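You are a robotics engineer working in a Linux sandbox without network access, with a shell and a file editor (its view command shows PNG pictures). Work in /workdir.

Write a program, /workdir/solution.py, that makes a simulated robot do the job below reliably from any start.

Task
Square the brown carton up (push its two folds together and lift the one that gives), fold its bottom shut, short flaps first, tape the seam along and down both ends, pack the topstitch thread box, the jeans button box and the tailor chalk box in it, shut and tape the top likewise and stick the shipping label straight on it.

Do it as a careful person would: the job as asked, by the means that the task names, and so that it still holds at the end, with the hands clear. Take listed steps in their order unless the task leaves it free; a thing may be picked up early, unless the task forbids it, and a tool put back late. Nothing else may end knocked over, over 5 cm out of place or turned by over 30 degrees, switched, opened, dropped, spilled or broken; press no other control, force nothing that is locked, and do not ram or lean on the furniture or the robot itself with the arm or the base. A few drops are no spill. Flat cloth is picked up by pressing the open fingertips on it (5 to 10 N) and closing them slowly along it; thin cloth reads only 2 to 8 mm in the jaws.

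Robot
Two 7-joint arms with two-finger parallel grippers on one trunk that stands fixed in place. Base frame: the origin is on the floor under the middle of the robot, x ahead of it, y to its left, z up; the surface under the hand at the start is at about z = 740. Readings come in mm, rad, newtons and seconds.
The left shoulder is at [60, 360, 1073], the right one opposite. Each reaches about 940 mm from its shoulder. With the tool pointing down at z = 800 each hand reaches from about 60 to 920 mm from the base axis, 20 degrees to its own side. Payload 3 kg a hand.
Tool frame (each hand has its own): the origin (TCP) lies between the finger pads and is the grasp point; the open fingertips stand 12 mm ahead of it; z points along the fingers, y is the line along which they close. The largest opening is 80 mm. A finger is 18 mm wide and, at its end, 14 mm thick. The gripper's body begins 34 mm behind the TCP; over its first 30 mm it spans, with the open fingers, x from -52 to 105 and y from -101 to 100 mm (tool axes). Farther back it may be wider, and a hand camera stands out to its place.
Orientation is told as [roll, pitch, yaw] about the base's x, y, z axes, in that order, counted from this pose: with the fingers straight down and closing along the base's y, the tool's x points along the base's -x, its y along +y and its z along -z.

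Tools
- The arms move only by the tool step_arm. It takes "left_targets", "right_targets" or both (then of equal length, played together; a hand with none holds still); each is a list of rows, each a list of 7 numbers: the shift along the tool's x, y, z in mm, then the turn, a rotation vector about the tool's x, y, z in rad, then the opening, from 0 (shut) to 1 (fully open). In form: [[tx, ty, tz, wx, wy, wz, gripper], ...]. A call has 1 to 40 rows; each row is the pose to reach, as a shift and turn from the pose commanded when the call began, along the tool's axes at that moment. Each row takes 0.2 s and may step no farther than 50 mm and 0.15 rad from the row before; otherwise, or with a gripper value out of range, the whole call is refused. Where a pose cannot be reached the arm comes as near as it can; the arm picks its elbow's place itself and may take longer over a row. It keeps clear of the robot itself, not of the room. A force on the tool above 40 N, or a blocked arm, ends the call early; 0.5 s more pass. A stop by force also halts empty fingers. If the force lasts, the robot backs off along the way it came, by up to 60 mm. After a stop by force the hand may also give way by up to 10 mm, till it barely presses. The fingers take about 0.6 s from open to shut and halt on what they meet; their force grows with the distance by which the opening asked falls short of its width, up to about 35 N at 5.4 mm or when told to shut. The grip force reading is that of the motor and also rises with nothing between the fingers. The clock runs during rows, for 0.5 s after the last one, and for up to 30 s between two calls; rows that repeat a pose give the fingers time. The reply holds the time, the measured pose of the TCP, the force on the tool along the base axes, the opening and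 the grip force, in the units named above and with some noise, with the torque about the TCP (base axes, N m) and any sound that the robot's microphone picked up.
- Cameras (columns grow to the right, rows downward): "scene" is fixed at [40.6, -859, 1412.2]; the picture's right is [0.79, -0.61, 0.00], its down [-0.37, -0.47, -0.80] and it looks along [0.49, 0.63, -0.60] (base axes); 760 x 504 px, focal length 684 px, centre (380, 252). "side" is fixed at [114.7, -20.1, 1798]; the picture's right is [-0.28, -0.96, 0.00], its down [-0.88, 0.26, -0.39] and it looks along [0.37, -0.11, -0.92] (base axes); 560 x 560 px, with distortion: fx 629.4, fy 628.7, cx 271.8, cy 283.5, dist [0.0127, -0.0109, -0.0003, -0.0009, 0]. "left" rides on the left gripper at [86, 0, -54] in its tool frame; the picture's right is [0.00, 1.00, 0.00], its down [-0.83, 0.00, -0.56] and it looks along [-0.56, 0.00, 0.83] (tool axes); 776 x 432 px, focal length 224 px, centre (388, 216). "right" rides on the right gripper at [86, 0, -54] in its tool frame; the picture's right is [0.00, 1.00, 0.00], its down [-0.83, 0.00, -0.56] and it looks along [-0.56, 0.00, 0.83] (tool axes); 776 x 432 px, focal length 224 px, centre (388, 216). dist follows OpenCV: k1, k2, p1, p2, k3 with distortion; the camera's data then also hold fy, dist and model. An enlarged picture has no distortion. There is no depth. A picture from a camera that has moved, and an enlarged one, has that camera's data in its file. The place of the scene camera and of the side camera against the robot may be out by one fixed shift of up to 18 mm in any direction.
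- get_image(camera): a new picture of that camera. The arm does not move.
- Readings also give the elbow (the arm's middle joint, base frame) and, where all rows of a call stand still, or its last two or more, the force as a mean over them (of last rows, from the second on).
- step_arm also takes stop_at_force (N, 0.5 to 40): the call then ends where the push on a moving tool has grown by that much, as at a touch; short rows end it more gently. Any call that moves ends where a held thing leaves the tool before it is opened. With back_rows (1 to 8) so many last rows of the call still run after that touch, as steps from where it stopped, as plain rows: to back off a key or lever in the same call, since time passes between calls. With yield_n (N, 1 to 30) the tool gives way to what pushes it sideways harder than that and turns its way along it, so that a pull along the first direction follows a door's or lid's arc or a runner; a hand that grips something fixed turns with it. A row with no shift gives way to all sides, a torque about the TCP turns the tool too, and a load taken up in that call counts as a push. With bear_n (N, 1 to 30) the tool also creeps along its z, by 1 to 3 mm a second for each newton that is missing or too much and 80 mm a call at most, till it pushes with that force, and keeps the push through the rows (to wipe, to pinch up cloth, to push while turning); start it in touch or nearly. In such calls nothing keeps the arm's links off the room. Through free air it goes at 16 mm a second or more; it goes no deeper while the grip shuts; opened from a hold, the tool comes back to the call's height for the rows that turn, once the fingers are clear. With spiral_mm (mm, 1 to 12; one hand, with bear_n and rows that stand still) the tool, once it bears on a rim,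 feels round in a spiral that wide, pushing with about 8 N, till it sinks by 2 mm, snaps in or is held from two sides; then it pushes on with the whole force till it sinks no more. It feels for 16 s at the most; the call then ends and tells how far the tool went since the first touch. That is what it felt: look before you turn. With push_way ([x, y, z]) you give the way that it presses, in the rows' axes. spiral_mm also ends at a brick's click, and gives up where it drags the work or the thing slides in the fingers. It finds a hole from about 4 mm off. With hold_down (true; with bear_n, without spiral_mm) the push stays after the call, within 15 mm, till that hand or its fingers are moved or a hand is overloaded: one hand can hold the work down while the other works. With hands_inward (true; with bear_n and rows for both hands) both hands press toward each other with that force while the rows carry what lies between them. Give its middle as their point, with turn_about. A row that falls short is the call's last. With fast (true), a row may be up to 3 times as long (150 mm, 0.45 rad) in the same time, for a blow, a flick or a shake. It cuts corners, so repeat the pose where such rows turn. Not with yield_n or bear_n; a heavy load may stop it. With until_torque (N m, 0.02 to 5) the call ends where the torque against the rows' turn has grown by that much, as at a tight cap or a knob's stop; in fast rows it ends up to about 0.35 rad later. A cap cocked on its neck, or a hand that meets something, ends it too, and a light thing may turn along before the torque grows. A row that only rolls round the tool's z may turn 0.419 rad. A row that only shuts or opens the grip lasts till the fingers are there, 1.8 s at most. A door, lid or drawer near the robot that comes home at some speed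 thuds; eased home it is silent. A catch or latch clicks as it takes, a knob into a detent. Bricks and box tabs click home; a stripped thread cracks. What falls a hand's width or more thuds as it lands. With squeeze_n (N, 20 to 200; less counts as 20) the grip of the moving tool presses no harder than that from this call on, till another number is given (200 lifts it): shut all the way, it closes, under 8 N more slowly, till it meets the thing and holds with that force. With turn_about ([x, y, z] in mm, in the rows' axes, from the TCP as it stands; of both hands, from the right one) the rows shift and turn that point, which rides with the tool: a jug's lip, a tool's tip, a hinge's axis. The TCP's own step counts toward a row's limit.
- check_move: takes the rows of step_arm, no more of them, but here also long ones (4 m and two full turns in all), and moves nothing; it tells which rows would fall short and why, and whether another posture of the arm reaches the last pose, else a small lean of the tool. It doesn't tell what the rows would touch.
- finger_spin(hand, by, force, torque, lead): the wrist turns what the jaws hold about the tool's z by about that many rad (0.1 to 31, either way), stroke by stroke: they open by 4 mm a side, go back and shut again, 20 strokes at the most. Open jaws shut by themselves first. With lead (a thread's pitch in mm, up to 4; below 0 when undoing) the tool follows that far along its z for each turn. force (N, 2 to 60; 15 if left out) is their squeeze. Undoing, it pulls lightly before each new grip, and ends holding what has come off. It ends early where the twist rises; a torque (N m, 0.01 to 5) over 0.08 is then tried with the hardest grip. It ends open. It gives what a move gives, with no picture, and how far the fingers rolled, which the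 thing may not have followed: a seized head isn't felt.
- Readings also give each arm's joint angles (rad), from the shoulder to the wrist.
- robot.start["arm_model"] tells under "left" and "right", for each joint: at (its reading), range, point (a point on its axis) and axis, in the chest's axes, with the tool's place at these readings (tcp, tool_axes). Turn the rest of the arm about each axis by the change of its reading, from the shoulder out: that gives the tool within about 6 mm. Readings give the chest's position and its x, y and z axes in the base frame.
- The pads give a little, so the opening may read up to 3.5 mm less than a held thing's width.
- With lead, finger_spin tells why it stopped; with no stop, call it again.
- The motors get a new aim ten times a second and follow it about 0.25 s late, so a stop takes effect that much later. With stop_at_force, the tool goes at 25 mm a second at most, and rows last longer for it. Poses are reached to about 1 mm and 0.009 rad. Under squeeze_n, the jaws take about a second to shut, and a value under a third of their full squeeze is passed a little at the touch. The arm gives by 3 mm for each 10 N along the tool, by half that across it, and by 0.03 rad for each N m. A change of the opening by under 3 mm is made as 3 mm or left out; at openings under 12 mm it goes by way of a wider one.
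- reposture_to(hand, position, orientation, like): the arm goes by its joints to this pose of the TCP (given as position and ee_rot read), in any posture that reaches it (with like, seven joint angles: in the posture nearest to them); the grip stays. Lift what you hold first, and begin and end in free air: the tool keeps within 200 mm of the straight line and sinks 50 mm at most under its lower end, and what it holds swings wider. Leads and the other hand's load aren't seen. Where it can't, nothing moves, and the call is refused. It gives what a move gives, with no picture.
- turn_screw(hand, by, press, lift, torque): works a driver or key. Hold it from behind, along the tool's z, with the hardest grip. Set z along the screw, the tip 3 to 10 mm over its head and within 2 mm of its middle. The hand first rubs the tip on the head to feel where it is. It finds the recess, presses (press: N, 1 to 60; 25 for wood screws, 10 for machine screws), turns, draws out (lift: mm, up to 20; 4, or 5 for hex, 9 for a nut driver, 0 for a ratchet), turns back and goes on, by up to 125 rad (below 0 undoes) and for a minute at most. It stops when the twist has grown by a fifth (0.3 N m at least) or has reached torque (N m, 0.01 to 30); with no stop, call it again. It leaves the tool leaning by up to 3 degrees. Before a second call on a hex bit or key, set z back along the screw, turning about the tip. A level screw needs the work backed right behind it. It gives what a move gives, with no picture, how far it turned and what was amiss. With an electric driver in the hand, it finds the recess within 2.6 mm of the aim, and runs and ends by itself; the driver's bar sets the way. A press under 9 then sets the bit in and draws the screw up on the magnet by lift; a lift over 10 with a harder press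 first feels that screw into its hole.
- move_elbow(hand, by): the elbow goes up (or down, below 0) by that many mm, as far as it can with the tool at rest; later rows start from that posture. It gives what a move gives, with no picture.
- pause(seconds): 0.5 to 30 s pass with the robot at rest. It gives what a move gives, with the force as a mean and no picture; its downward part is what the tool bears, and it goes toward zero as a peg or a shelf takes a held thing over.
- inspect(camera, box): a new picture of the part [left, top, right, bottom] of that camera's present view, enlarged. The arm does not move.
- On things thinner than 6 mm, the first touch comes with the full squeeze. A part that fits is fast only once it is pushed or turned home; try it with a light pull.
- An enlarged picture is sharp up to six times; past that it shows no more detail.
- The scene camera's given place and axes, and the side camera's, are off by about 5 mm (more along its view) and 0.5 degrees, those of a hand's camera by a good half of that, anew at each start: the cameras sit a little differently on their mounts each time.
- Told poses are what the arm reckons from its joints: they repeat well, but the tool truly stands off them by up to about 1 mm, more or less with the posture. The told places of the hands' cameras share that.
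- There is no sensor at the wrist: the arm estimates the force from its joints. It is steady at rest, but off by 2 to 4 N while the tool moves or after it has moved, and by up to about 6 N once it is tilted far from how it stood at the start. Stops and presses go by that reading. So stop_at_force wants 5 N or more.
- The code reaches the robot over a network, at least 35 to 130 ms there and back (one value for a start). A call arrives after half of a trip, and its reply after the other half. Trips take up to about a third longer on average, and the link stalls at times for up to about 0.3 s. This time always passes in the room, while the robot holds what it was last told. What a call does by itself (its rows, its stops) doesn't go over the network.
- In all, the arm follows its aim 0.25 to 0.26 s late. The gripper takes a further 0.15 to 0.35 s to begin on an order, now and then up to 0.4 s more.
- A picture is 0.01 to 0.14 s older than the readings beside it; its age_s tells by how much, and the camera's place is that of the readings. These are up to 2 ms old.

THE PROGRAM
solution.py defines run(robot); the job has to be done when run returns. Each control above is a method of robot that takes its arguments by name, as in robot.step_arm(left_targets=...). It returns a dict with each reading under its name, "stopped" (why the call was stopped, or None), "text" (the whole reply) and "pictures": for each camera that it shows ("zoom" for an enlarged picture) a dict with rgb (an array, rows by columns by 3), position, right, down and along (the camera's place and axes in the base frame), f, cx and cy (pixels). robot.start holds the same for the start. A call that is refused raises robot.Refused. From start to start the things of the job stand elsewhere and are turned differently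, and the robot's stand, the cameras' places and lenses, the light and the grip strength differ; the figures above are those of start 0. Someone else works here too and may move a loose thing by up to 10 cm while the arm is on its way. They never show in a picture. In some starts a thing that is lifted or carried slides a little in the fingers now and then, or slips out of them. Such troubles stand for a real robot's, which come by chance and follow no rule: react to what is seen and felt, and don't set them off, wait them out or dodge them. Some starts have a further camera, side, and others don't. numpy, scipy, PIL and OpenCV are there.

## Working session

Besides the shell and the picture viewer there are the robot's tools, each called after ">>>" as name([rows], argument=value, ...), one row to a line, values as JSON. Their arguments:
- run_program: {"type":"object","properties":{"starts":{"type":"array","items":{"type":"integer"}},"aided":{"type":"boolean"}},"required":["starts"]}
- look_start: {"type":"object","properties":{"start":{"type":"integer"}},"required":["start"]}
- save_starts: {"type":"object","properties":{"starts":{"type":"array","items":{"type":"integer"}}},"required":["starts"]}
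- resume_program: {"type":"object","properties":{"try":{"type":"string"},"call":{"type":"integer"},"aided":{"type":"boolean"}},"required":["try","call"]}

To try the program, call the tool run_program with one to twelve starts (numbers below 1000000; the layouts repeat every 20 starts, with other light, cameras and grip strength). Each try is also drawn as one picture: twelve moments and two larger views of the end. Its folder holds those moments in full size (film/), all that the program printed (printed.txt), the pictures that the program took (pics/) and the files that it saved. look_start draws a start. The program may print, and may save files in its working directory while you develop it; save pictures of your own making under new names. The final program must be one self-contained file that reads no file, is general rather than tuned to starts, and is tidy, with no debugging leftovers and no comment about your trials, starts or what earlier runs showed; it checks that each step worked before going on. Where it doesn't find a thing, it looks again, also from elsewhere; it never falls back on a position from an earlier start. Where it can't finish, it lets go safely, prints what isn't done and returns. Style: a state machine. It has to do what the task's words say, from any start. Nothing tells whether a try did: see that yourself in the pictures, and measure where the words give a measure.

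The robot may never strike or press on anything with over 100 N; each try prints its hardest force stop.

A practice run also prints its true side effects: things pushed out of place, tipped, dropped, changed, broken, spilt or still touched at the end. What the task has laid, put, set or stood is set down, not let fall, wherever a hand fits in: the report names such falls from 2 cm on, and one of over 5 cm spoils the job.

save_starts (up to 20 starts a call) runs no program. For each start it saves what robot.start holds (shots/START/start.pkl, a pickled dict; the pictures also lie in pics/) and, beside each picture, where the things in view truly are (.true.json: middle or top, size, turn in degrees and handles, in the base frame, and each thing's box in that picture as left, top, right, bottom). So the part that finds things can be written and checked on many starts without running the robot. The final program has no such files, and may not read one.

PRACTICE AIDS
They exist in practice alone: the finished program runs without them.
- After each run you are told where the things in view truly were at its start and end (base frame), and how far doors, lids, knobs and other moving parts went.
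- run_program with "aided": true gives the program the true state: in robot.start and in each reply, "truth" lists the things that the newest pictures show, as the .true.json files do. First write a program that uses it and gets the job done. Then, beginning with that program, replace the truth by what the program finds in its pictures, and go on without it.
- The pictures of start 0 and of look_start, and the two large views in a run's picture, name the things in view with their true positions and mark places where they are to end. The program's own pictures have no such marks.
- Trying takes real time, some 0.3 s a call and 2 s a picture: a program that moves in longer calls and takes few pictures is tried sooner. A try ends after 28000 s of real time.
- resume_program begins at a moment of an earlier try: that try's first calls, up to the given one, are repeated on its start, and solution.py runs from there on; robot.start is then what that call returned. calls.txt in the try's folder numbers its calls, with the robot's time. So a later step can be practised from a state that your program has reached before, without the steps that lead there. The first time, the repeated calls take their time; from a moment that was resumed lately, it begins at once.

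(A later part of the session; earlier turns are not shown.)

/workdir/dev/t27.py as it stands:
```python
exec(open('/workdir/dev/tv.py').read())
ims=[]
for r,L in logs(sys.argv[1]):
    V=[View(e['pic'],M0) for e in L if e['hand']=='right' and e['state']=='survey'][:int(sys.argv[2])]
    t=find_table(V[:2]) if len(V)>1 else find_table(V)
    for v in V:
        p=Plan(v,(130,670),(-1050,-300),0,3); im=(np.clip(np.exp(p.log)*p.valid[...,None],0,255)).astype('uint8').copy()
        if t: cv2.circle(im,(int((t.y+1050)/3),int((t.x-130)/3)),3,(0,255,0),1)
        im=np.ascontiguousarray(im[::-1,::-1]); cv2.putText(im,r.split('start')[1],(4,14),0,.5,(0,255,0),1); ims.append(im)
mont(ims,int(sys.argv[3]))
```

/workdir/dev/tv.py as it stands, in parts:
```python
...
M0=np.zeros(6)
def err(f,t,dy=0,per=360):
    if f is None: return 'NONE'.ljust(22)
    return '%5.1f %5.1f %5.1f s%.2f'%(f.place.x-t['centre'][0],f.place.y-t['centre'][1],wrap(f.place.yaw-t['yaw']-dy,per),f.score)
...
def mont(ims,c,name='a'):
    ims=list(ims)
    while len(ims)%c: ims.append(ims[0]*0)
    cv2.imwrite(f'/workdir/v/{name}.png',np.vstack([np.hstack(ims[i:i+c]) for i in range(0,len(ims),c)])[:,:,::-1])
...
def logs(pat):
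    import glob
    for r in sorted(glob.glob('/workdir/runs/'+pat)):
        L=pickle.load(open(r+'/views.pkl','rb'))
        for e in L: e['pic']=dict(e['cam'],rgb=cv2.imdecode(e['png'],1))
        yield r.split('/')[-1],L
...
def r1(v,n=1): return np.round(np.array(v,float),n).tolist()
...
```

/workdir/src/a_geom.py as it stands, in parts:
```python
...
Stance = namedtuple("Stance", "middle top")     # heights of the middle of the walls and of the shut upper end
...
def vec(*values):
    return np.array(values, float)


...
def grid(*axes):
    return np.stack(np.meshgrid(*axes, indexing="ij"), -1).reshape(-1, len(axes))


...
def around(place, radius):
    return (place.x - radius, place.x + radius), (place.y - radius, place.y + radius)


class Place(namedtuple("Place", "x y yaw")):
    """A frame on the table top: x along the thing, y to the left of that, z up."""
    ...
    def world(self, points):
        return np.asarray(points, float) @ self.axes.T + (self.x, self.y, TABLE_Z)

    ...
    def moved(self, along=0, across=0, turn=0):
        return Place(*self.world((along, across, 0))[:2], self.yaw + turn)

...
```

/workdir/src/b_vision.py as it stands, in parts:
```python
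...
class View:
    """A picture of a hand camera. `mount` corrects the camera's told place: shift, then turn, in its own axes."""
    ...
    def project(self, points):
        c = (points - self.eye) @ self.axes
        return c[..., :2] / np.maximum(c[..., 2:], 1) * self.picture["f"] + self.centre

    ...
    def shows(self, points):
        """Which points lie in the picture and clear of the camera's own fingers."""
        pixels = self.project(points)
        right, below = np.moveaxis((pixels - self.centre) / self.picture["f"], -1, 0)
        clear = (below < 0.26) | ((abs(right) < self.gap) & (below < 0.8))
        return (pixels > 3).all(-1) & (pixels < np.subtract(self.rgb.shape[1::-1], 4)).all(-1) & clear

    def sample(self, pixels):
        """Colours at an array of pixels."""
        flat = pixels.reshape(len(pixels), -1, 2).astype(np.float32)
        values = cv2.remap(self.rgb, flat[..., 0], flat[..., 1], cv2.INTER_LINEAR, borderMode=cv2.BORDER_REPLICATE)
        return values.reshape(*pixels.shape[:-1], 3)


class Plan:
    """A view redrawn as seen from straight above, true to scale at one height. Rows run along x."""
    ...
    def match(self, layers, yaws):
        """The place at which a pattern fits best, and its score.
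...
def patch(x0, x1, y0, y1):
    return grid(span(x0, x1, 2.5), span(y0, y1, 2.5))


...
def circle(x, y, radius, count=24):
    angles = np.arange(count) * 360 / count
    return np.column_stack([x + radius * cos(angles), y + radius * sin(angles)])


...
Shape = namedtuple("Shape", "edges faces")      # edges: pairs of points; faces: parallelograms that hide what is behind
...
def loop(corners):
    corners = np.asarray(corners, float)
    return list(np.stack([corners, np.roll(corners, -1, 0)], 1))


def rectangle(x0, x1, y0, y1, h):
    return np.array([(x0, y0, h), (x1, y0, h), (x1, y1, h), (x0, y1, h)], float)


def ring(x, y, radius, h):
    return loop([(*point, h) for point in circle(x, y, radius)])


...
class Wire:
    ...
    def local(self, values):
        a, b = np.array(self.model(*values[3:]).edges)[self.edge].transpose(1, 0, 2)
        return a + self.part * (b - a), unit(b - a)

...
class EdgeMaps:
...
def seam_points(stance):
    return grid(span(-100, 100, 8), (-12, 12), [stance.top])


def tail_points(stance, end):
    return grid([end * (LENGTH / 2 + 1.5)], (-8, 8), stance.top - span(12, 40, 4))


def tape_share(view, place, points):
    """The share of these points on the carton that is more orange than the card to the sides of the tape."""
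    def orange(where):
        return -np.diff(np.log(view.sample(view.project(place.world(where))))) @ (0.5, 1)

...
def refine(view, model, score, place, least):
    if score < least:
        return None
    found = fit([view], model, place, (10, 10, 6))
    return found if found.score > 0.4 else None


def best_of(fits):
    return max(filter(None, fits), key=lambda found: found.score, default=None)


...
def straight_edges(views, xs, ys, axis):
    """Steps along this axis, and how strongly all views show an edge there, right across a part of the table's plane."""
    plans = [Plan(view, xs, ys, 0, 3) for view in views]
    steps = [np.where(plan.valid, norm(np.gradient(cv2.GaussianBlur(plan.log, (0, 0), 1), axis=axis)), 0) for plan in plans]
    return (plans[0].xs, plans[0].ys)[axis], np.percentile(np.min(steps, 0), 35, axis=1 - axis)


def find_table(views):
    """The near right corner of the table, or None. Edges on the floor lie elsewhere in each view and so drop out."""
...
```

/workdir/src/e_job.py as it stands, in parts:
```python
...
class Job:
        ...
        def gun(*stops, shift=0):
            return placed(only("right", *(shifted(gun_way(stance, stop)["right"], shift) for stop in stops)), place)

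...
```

View /workdir/v/a.png

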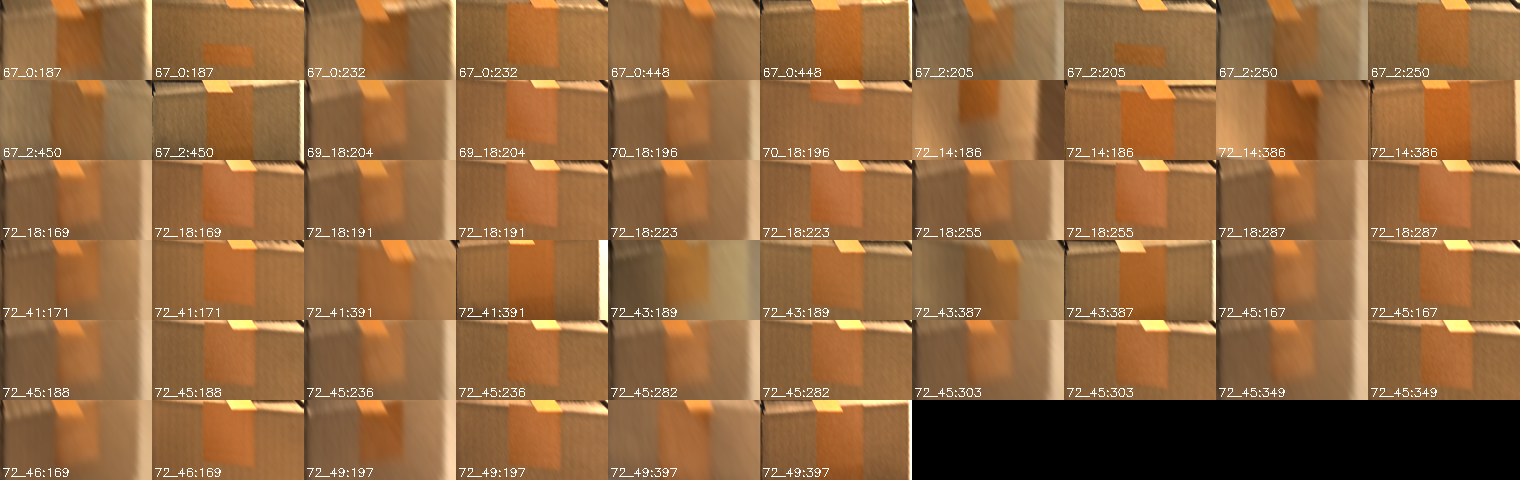

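```bash
cd /workdir; dev/sub <<'E'
@@ b_vision
<<<<
@ (0.5, 1)

    card = [np.median(orange(points * (1, 0, 1) + across * Y)) for across in (-45, 45)]
    return np.mean(orange(points) > max(card) + 0.18)
====
@ (1, 0.25)

    card = [np.median(orange(points * (1, 0, 1) + across * Y)) for across in (-45, 45)]
    return np.mean(orange(points) > max(card) + 0.085)
>>>>
E
cat > dev/t30.py <<'E'
exec(open('/workdir/dev/tv.py').read())
for pat in sys.argv[1:]:
  for r,L in logs(pat):
    out=[]
    for a,b,c in zip(L,L[1:],L[2:]):
        if a['hand']=='left' and b['n']==a['n']+1 and b['state'] in('tape','long_flaps') and c['guess']:
            st=Stance(*b['stance']); place=Place(*c['guess']); V=[View(e['pic'],e['mount'],e['opening']) for e in (a,b,c)]
            o=[max(tape_share(v,place,seam_points(st)) for v in V[:2])]
            if c['state']=='tape' and c['hand']=='right' and c['n']-b['n']<7 and c['pic']['f']>300: o+=[tape_share(V[1],place,tail_points(st,-1)),tape_share(V[2],place,tail_points(st,1))]
            out.append(b['state'][0]+'/'.join('%d'%(100*x) for x in o))
    print(r,*out)
E
python3 dev/t30.py '067_start[02]' '069*' '070*' '072*'; python3 dev/t27.py '072*' 2 6; grep -n "" runs/072_start41/calls.txt | sed -n 366,374p; sed -n 386,396p runs/072_start14/calls.txt
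```

```text
067_start0 l1 l3 t100/100/0 t100/100/100 l0 l0 t100/100/100
067_start2 l5 l0 t100/100/0 t100/100/100 l0 l0 t100/100/100
069_start18 t3 t100/100/100
070_start18 t5 t100/100/37
072_start14 l7 l1 t100/93/100 l3 l0 t100/100/100
072_start18 l7 l0 t100/100/100 t100/100/100 t100/100/100 t100/100/100 t100/100/100
072_start41 l0 l0 t100/100/100 l0 l0 t100/100/100
072_start43 l3 l0 t100/100/100 l0 l0 t100/100/100
072_start44
072_start45 l7 l9 t100/100/100 t100/100/100 t100/100/100 t100/100/100 t100/100/100 t100/100/100
072_start46 l17 l0 t100/100/100 l0 l0 t0 t0 t0 t0
072_start49 l3 l0 t100/100/100 l3 l0 t100/100/100
366:366 772.7 s step_arm
367:367 773.7 s step_arm
368:368 776.2 s step_arm
369:369 778.2 s step_arm
370:370 786.8 s step_arm
371:371 788.3 s step_arm
372:372 789.5 s pause
373:373 791.9 s step_arm
374:374 795.7 s step_arm
386 846.7 s inspect
387 848.6 s reposture_to
388 849.4 s step_arm
389 852.1 s reposture_to
390 852.2 s inspect
391 852.3 s inspect
392 855.1 s reposture_to
393 855.2 s get_image
394 856.5 s pause
395 857.3 s reposture_to
396 859.3 s reposture_to
```

View /workdir/v/a.png

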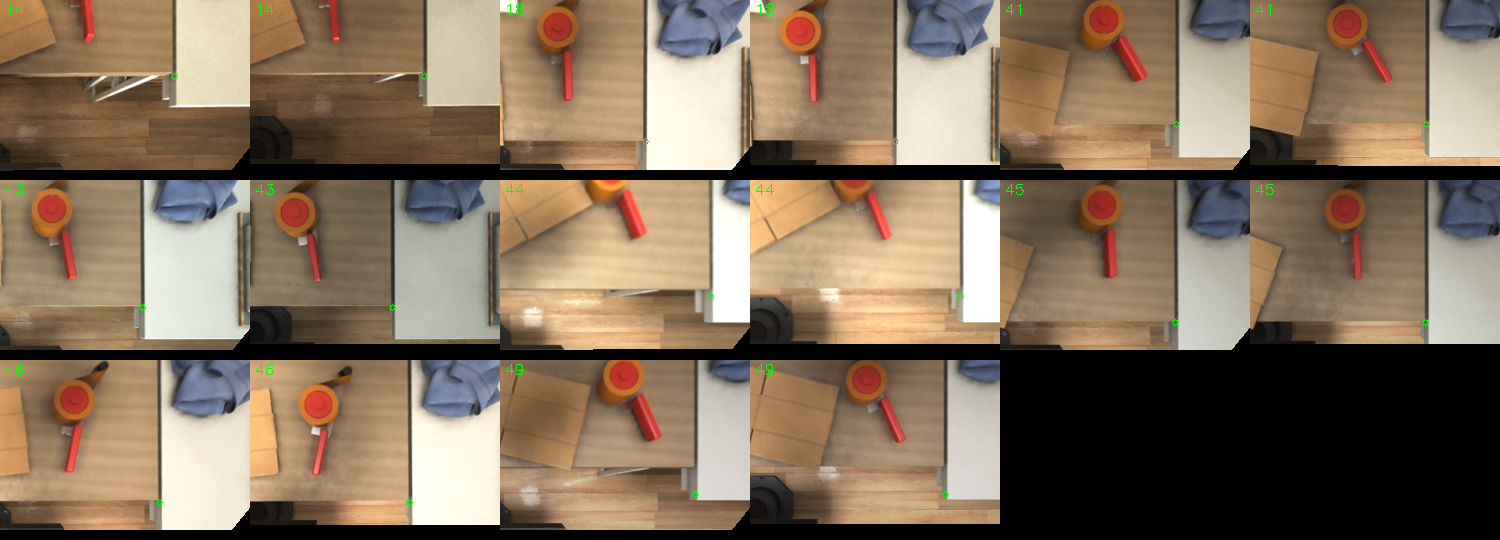

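```bash
cd /workdir; cat > dev/t31.py <<'E'
exec(open('/workdir/dev/tv.py').read())
for r,L in logs(sys.argv[1]):
    V=[View(e['pic'],M0) for e in L if e['hand']=='right' and e['state']=='survey'][:2]
    t=find_table(V); out=[]
    for W in (V,V[:1],V[1:]):
        xs,s=straight_edges(W,(180,520),(t.y+15,t.y+290),0)
        pk=[i for i in range(1,len(s)-1) if s[i]>=s[max(0,i-3):i+4].max() and s[i]>0.012]
        out.append(' '.join('%d:%d'%(xs[i],1000*s[i]) for i in pk[-4:]))
    print(r[4:],int(t.x),*out,sep=' | ')
E
python3 dev/t31.py '072*'
```

```text
start14 | 441 | 420:44 441:197 453:145 495:15 | 420:106 441:216 495:16 507:17 | 381:31 420:56 444:351 495:17
start18 | 246 | 375:22 426:19 489:14 507:14 | 396:12 426:28 489:20 507:16 | 405:13 426:23 489:16 507:25
start41 | 297 | 426:24 474:26 489:21 513:15 | 387:21 435:29 480:34 513:20 | 426:26 474:29 489:23 513:16
start43 | 288 | 360:12 420:23 444:12 468:21 | 396:16 420:27 441:14 468:27 | 420:25 444:18 471:24 486:15
start44 | 321 | 321:65 342:104 471:22 495:15 | 387:14 447:13 471:25 495:17 | 432:13 450:13 471:24 495:17
start45 | 243 | 426:24 483:18 504:16 516:15 | 426:27 480:20 501:18 513:23 | 426:26 483:21 504:19 516:15
start46 | 243 | 375:24 426:25 483:15 504:18 | 402:15 426:30 486:25 504:22 | 372:30 423:28 483:16 501:21
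start49 | 267 | 420:16 438:19 477:24 498:16 | 420:19 441:26 477:30 498:22 | 438:19 453:15 477:27 498:20
```

```bash
cd /workdir; sed -i 's/s\[i\]>0.012/s[i]>0.032/' dev/t31.py; dev/sub <<'E'
@@ b_vision
<<<<
    first = np.argmax(strength > max(0.03, 0.4 * strength.max()))
    return Place(float(xs[first + strength[first:first + 5].argmax()]), right, 0) if strength.max() > 0.03 else None
====
    edges = np.flatnonzero(strength > max(0.042, 0.2 * strength.max()))
    if len(edges) == 0:
        return None
    return Place(float(xs[max(edges[edges > edges[-1] - 7], key=strength.__getitem__)]), right, 0)
>>>>
E
python3 dev/t31.py '072*'
```

```text
start14 | 441 | 366:50 420:44 441:197 453:145 | 363:108 384:40 420:106 441:216 | 315:85 366:54 420:56 444:351
start18 | 246 | 246:116 | 192:75 228:68 246:125 | 234:84 246:121
start41 | 297 | 297:52 | 195:52 246:58 297:57 480:34 | 255:81 297:62
start43 | 288 | 288:143 | 192:64 210:49 243:47 288:163 | 249:94 264:48 288:183
start44 | 342 | 321:65 342:104 | 228:50 264:54 321:124 342:162 | 273:65 288:47 321:74 342:109
start45 | 243 | 243:63 | 225:73 243:79 372:33 | 246:90 372:33
start46 | 246 | 231:44 246:95 | 195:63 231:60 246:129 | 234:79 246:95
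start49 | 348 | 327:73 348:46 | 249:44 270:59 324:114 348:192 | 276:65 309:35 327:83 348:46
```

```bash
cd /workdir; cat > dev/t32.py <<'E'
exec(open('/workdir/dev/tv.py').read())
ims=[]
for s,ns in ((18,(193,201)),(46,(342,350))):
  for r,L in logs('072_start%d'%s):
    for e in L:
      if e['n'] in ns:
        t=e['truth']['red tape gun']; v=View(e['pic'],e['mount'],e['opening']); P=Place(*t['centre'][:2],t['yaw']); print(t,r1(P.local(v.eye)))
        G=grid(np.arange(90,-90,-.5),np.arange(-170,170,.5)); a=G[:,1]
        W=P.world(np.c_[a,G[:,0],27+.065*a+np.where(a<-22,15,28)]).reshape(360,680,3); im=np.clip(v.sample(v.project(W)),0,255).astype('uint8').copy()
        for x in range(-150,170,50):
            for y in range(-50,90,50): cv2.drawMarker(im,(int((x+170)*2),int((90-y)*2)),(0,255,0),0,7)
        ims.append(im)
mont(ims,2)
E
python3 dev/t32.py
```

```text
{'name': 'red tape gun', 'centre': [415.0, -683.0, 767.0], 'size': [307.0, 125.0, 58.0], 'yaw': 62.0, 'tilt': 175, 'foot_top_z': [726.0, 808.0], 'handles': [[356.0, -757.0, 761.0]]} [2.1, 53.6, 220.8]
{'name': 'red tape gun', 'centre': [412.0, -682.0, 767.0], 'size': [307.0, 125.0, 58.0], 'yaw': 62.0, 'tilt': 175, 'foot_top_z': [726.0, 809.0], 'handles': [[353.0, -756.0, 761.0]]} [217.2, 182.5, 434.0]
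{'name': 'red tape gun', 'centre': [460.0, -737.0, 767.0], 'size': [307.0, 125.0, 58.0], 'yaw': 78.0, 'tilt': 176, 'foot_top_z': [726.0, 808.0], 'handles': [[423.0, -824.0, 761.0]]} [15.9, 98.4, 227.0]
{'name': 'red tape gun', 'centre': [456.0, -737.0, 767.0], 'size': [307.0, 125.0, 58.0], 'yaw': 77.0, 'tilt': 175, 'foot_top_z': [726.0, 809.0], 'handles': [[419.0, -824.0, 761.0]]} [257.2, 166.7, 441.1]
```

View /workdir/v/a.png

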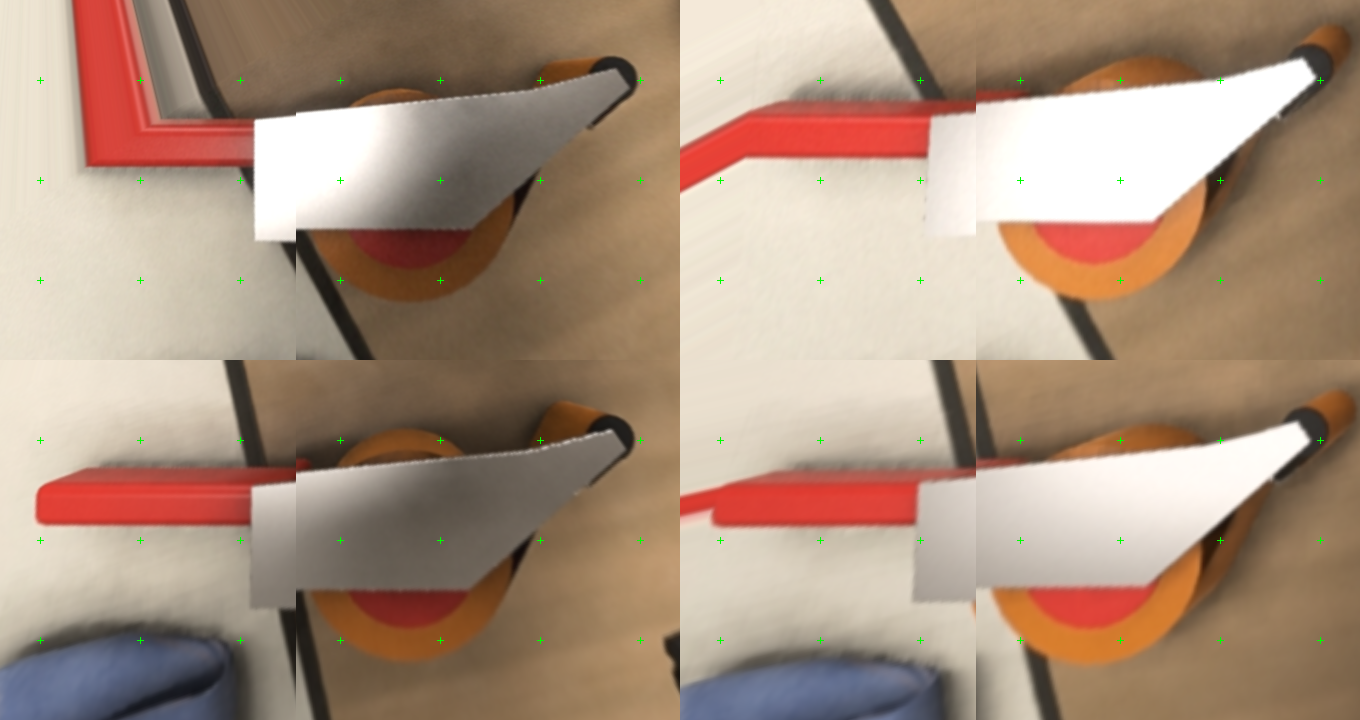

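```bash
cd /workdir; dev/sub <<'E'
@@ b_vision
<<<<
def flat_model():
====
def overturned_gun_model():
    """The tape gun with its side plate up. It rests on the hub of the roll and the end of the handle."""
    plate = np.array([(-38, 30, 55), (-38, -25, 55), (66, -25, 55), (146, 46, 55), (138, 55, 55), (96, 44, 55)], float)
    edges = loop(plate) + loop(rectangle(-150.5, -44, 8, 28, 42)) + ring(35, -9, 52, 52)[14:23] + ring(35, -9, 35, 52)[14:23]
    return Shape(list(np.array(edges) @ (np.eye(3) + 0.065 * np.outer(X, Z))), [])


def flat_model():
>>>>
<<<<
def find_gun(view, xs, ys):
....
                   for turn in (-10, -5, 0, 5, 10))
====
def find_gun(view, xs, ys):
    """The tape gun. The fit's extras tell whether it lies overturned."""
    plan = Plan(view, xs, ys, 50, 3)
    red = np.clip((plan.chroma @ (1, -0.6) - 0.35) / 0.3, 0, 1)
    orange = np.clip((plan.chroma @ (0.5, 1) - 0.55) / 0.3, 0, 1) * (1 - red)
    upright = [(red, circle(36, 9.5, 28)), (orange, circle(36, 9.5, 46)), (red, patch(-135, -35, -19, -12))]
    overturned = [(red, circle(35, -9, 28)[16:21]), (orange, circle(35, -9, 44)[15:22]), (red, patch(-135, -55, 14, 22)),
                  (1 - red - orange, patch(-25, 60, -15, 22))]
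    for layers, model, hub in ((upright, gun_model, vec(36, 9.5)), (overturned, overturned_gun_model, vec(35, -9))):
        score, place = plan.match(layers, range(0, 360, 4))
        found = best_of(refine(view, model, score, place.moved(*hub, turn).moved(*-hub), 0.45) for turn in (-10, -5, 0, 5, 10))
        if found:
            return found._replace(extras=layers is overturned)
    return None
>>>>
E
cat > dev/t33.py <<'E'
exec(open('/workdir/dev/tv.py').read())
ims=[]
for r,L in logs(sys.argv[1]):
    for e in L:
        t=e['truth'].get('red tape gun')
        if t and t['tilt']>20 and 'red tape gun' in e['seen'] and e['hand']=='right':
            v=View(e['pic'],e['mount'],e['opening']); P=Place(*t['centre'][:2],t['yaw'])
            if not v.shows(P.world((0,0,50))): continue
            f=find_gun(v,*around(P,200)); print(r,e['n'],r1(P.local(v.eye),0),err(f,t),f and f.extras)
E
python3 dev/t33.py '072_start[14][86]' | head -24
```

```text
072_start18 193 [2.0, 54.0, 221.0]  -2.3  -0.8  -0.6 s0.77 True
072_start18 225 [5.0, 36.0, 220.0]  -1.6  -2.4  -0.7 s0.79 True
072_start18 257 [10.0, 23.0, 220.0] NONE                   None
072_start18 289 [16.0, 7.0, 221.0] NONE                   None
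072_start46 342 [16.0, 98.0, 227.0]  -0.5  -2.5  -0.1 s0.75 True
072_start46 371 [16.0, 83.0, 227.0]  -1.4  -1.2   1.0 s0.77 True
072_start46 400 [21.0, 66.0, 227.0]  -3.8  -0.6   0.9 s0.70 True
072_start46 429 [23.0, 51.0, 227.0]  -1.1  -1.3   0.2 s0.76 True
```

```bash
cd /workdir; wc -l src/*.py; ls dev; ls runs | tail -20
```

```text
  123 src/a_geom.py
  517 src/b_vision.py
  171 src/c_arms.py
  264 src/d_paths.py
  702 src/e_job.py
  134 src/z_dev.py
 1911 total
build
c1.py
col.py
e1.py
e10.py
e11.py
e12.py
e13.py
e14.py
e15.py
e16.py
e17.py
e18.py
e19.py
e2.py
e20.py
e21.py
e22.py
e23.py
e24.py
e25.py
e26.py
e27.py
e28.py
e29.py
e3.py
e30.py
e31.py
e32.py
e4.py
e5.py
e6.py
e7.py
e8.py
e9.py
flap.py
g1.py
g2.py
g3.py
g4.py
g5.py
g6.py
g7.py
gunf.py
ik1.py
ik2.py
ik3.py
ik4.py
ik5.py
ik6.py
ik7.py
lay.py
lay2.py
lib0.py
mk
mock.py
mock_more.py
mont
ortho.py
show.py
sub
t1.py
t10.py
t11.py
t2.py
t20.py
t21.py
t22.py
t23.py
t24.py
t25.py
t26.py
t27.py
t28.py
t29.py
t3.py
t30.py
t31.py
t32.py
t33.py
t4.py
t5.py
t6.py
t7.py
t8.py
t9.py
tv.py
x1.py
x2.py
x3.py
x4.py
x5.py
x6.py
x7.py
x8.py
066_start14
066_start18
066_start2
066_start5
067_start0
067_start14
067_start18
067_start2
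068_start18
069_start18
070_start18
071_start18
072_start14
072_start18
072_start41
072_start43
072_start44
072_start45
072_start46
072_start49
```

```bash
cd /workdir; cat src/a_geom.py; cat src/c_arms.py
```

```text
"""Sets up, packs, tapes and labels a carton with two arms.

Lengths are in mm and angles in degrees. Heights called h are counted from the table top.
"""
from collections import namedtuple
from itertools import product

import cv2
import numpy as np
from scipy.optimize import least_squares
from scipy.spatial.transform import Rotation

X, Y, Z = np.eye(3)
HANDS = ("left", "right")
SIDE = {"left": 1, "right": -1}

TABLE_Z, TABLE_DEPTH, TABLE_WIDTH = 740.0, 700.0, 1200.0
LENGTH, WIDTH, FLAP = 223.0, 154.0, 76.0    # the carton, between the middles of its walls
LONG_HINGE, SHORT_HINGE = 51.0, 47.0        # from half the height of the walls
LABEL_SIZE, FEEDER_HEIGHT, TAPE_WIDTH = (114.0, 76.0), 75.0, 48.0

Stance = namedtuple("Stance", "middle top")     # heights of the middle of the walls and of the shut upper end
BOTTOM_UP, UPRIGHT = Stance(126.0, 179.0), Stance(51.0, 104.0)

Good = namedtuple("Good", "size colour")    # colour: log(red / green), log(green / blue)
GOODS = {"topstitch thread box": Good((100.0, 50.0, 34.0), (0.85, 0.65)),
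         "tailor chalk box": Good((80.0, 52.0, 24.0), (0.12, 1.1)),
         "jeans button box": Good((75.0, 48.0, 30.0), (-0.4, -0.6))}


class Setback(Exception):
    """A step did not work."""


# ---------------------------------------------------------------- geometry

def vec(*values):
    return np.array(values, float)


def norm(v):
    return np.linalg.norm(v, axis=-1)


def unit(v):
    v = np.asarray(v, float)
    return v / norm(v)[..., None]


def sin(angle):
    return np.sin(np.radians(angle))


def cos(angle):
    return np.cos(np.radians(angle))


def wrap(angle, period=360, about=0):
    """The angle, changed by whole periods so as to lie nearest to `about`."""
    return about + (angle - about + period / 2) % period - period / 2


def rot(axis, angle):
    return Rotation.from_rotvec(unit(axis) * np.radians(angle)).as_matrix()


def rotvec(R):
    return Rotation.from_matrix(R).as_rotvec()


def down(yaw):
    """Tool axes with the fingers straight down; the camera looks toward `yaw`."""
    return rot(Z, yaw) @ np.diag([-1.0, 1.0, -1.0])


def frame(fingers, closing):
    """Tool axes from the way the fingers point and the line along which they close."""
    z = unit(fingers)
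    y = unit(closing - z * (closing @ z))
    return np.column_stack([np.cross(y, z), y, z])


def grid(*axes):
    return np.stack(np.meshgrid(*axes, indexing="ij"), -1).reshape(-1, len(axes))


def span(low, high, step):
    return np.linspace(low, high, int(np.ceil(abs(high - low) / step)) + 1)


def around(place, radius):
    return (place.x - radius, place.x + radius), (place.y - radius, place.y + radius)


class Place(namedtuple("Place", "x y yaw")):
    """A frame on the table top: x along the thing, y to the left of that, z up."""

    @property
    def axes(self):
        c, s = cos(self.yaw), sin(self.yaw)
        return np.array([[c, -s, 0], [s, c, 0], [0, 0, 1]])

    def world(self, points):
        return np.asarray(points, float) @ self.axes.T + (self.x, self.y, TABLE_Z)

    def local(self, points):
        return (np.asarray(points, float) - (self.x, self.y, TABLE_Z)) @ self.axes

    def moved(self, along=0, across=0, turn=0):
        return Place(*self.world((along, across, 0))[:2], self.yaw + turn)

    def facing(self, yaw, period=180):
        """The same place of a symmetric thing, told with the yaw nearest to this one."""
        return Place(self.x, self.y, wrap(self.yaw, period, yaw))

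    def toward(self, other, part):
        return Place(*(np.add(self, part * np.subtract(other, self))))

    def distance(self, other):
        return np.hypot(self.x - other.x, self.y - other.y)

    def near(self, other, distance, angle):
        return self.distance(other) < distance and abs(wrap(self.yaw - other.yaw)) < angle


# ---------------------------------------------------------------- arms and cameras

Pose = namedtuple("Pose", "p R opening", defaults=(None, None, None))   # what is None stays as it is
HIGH = TABLE_Z + 340                                                    # a tool up here passes over everything


def placed(ways, place):
    """Waypoints, each {hand: pose}, taken from the frame of a place into the base frame."""
    return [{hand: Pose(None if p is None else place.world(p), None if R is None else place.axes @ R, opening)
             for hand, (p, R, opening) in way.items()} for way in ways]


def only(hand, *poses):
    return [{hand: pose} for pose in poses]


def shifted(pose, shift):
    return pose._replace(p=pose.p + shift)


def heading(hand, p):
    """The direction from a hand's shoulder to a point."""
    return np.degrees(np.arctan2(p[1] - 360 * SIDE[hand], p[0] - 60))


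def upright_posture(hand, pose):
    """Joint angles, in rad, with the elbow up and the wrist unwound, for a tool that points about down."""
    way = heading(hand, pose.p)
    roll = wrap(np.degrees(np.arctan2(-pose.R[0, 1], pose.R[1, 1])) - way, 360, -43 * SIDE[hand])
    return [np.radians(-SIDE[hand] * way), 0.1, 0, 2.1, 0, 1.0, np.radians(SIDE[hand] * roll)]


def look_pose(target, azimuth, elevation, distance):
    """The tool's pose from which its camera has the target in the middle of the part that the fingers leave free."""
    R = rot(Z, azimuth) @ rot(Y, elevation - 70) @ down(0)
    way = rot(Z, azimuth) @ vec(cos(elevation), 0, -sin(elevation))
    return Pose(target - distance * way - R @ vec(86, 0, -54), R, 80)


class Arms:
    """Moves the tools through waypoints in the base frame and keeps track of the commanded poses."""

    def __init__(self, robot):
        self.robot, self.reply, self.heard, self.moves = robot, robot.start, "", 0
        self.aim = {hand: Pose(*self.pose(hand)[:2], self.width(hand)) for hand in HANDS}

    def call(self, control, **arguments):
        try:
            reply = getattr(self.robot, control)(**arguments)
        except self.robot.Refused as refusal:
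            raise Setback(f"{control} was refused: {refusal}") from None
        if "left_position" in reply:
            self.reply = reply
        self.moves += control in ("step_arm", "reposture_to")
        self.heard += " ".join(line for line in reply["text"].splitlines() if "heard" in line)
        return reply

    def pose(self, hand):
        R = Rotation.from_euler("xyz", self.reply[hand + "_ee_rot"]).as_matrix() @ down(0)
        return Pose(np.array(self.reply[hand + "_position"]), R)

    def width(self, hand):
        return self.reply[hand + "_grip_width"]

    def force(self, hand):
        return np.array(self.reply[hand + "_ft_force"])

    def sync(self, *hands):
        for hand in hands:
            self.aim[hand] = Pose(*self.pose(hand)[:2], self.aim[hand].opening)

    def pause(self, seconds=0.6):
        self.call("pause", seconds=seconds)

    def steps(self, ways, speed, spin):
        """The waypoints, split into steps of one row each."""
        now = {hand: self.aim[hand] for hand in HANDS if any(hand in way for way in ways)}
        for way in ways:
            goal = {hand: Pose(*(old if new is None else new for old, new in zip(now[hand], way.get(hand, Pose()))))
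                    for hand in now}
            shifts = {hand: goal[hand].p - now[hand].p for hand in now}
            turns = {hand: rotvec(now[hand].R.T @ goal[hand].R) for hand in now}
            seconds = max(max(norm(shifts[hand]) / speed, np.degrees(norm(turns[hand])) / spin) for hand in now)
            count = max(1, int(np.ceil(seconds / 0.2 - 1e-6)))
            for part in np.arange(1, count + 1) / count:
                yield {hand: Pose(now[hand].p + part * shifts[hand],
                                  now[hand].R @ Rotation.from_rotvec(part * turns[hand]).as_matrix(),
                                  goal[hand].opening) for hand in now}
            now = goal

    def row(self, hand, pose):
        p, R, _ = self.aim[hand]
        return [float(v) for v in (*(R.T @ (pose.p - p)), *rotvec(R.T @ pose.R), np.clip(pose.opening / 80, 0, 1))]

    def move(self, ways, speed=200, spin=35, **options):
        """Runs through the waypoints at mm and degrees a second. Tells whether a touch that was asked for ended it."""
        steps = list(self.steps(ways, speed, spin))
        while steps:
            rows = {hand: [self.row(hand, step[hand]) for step in steps[:40]] for hand in steps[0]}
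            wide = [i for each in rows.values() for i, row in enumerate(each) if norm(row[3:6]) > 2.6]
            count = min(wide + [len(steps), 40])
            reply = self.call("step_arm", **{hand + "_targets": rows[hand][:count] for hand in rows}, **options)
            self.aim.update(steps[count - 1])
            steps = steps[count:]
            if reply["stopped"] and "as much as was asked" in reply["text"]:
                self.sync(*rows)
                return True
            if reply["stopped"] or "out of reach" in reply["text"]:
                self.sync(*HANDS)
                if "left the tool" in reply["text"]:
                    raise Setback("what the hand held slipped out")
                raise Setback("the arm was stopped" if reply["stopped"] else "a pose was out of reach")
            if "bear_n" in options:
                self.sync(*rows)
        return False

    def go(self, hand, *poses, **options):
        return self.move(only(hand, *poses), **options)

    def by(self, hand, shift, **options):
        return self.go(hand, shifted(self.aim[hand], shift), **options)

    def grip(self, hand, opening, **options):
        """Sets the fingers and gives the width at which they end."""
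        self.go(hand, Pose(opening=opening), Pose(), **options)
        self.pause()
        return self.width(hand)

    def rise(self, *hands):
        low = {hand: Pose(vec(*self.aim[hand].p[:2], HIGH)) for hand in hands if self.aim[hand].p[2] < HIGH - 10}
        if low:
            self.move([low])

    def travel(self, hand, pose, posture=None):
        """Goes up, and then by the joints to a pose in free air, with the arm in a known posture."""
        self.rise(hand)
        if pose.opening is not None and pose.opening != self.aim[hand].opening:
            self.go(hand, Pose(opening=pose.opening))
        reply = self.call("reposture_to", hand=hand, position=pose.p.tolist(),
                          orientation=Rotation.from_matrix(pose.R @ down(0)).as_euler("xyz").tolist(),
                          like=[float(q) for q in posture or upright_posture(hand, pose)])
        self.sync(hand)
        if reply["stopped"] or norm(self.aim[hand].p - pose.p) > 15:
            self.sync(*HANDS)
            raise Setback("the arm did not get there")


class Cameras:
    """The two hand cameras."""

    def __init__(self, arms):
        self.arms = arms
        self.mounts = {hand: np.zeros(6) for hand in HANDS}
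        self.first = {hand: (arms.robot.start["pictures"][hand], arms.pose(hand)) for hand in HANDS}

    def view(self, hand, points=None):
        """A new picture; enlarged, if points are given, to the part that holds them."""
        if points is None:
            picture = self.arms.call("get_image", camera=hand)["pictures"][hand]
        else:
            picture = self.arms.call("inspect", camera=hand, box=self.box(hand, points))["pictures"]["zoom"]
        return View(picture, self.mounts[hand], self.arms.width(hand))

    def box(self, hand, points):
        (picture, then), now = self.first[hand], self.arms.pose(hand)
        pixels = View(picture, self.mounts[hand]).project((points - now.p) @ now.R @ then.R.T + then.p)
        size = np.array(picture["rgb"].shape[1::-1])
        low = np.clip(pixels.min(0), 0, size - 60)
        return [int(v) for v in (*low, *np.clip(pixels.max(0), low + 60, size))]
```

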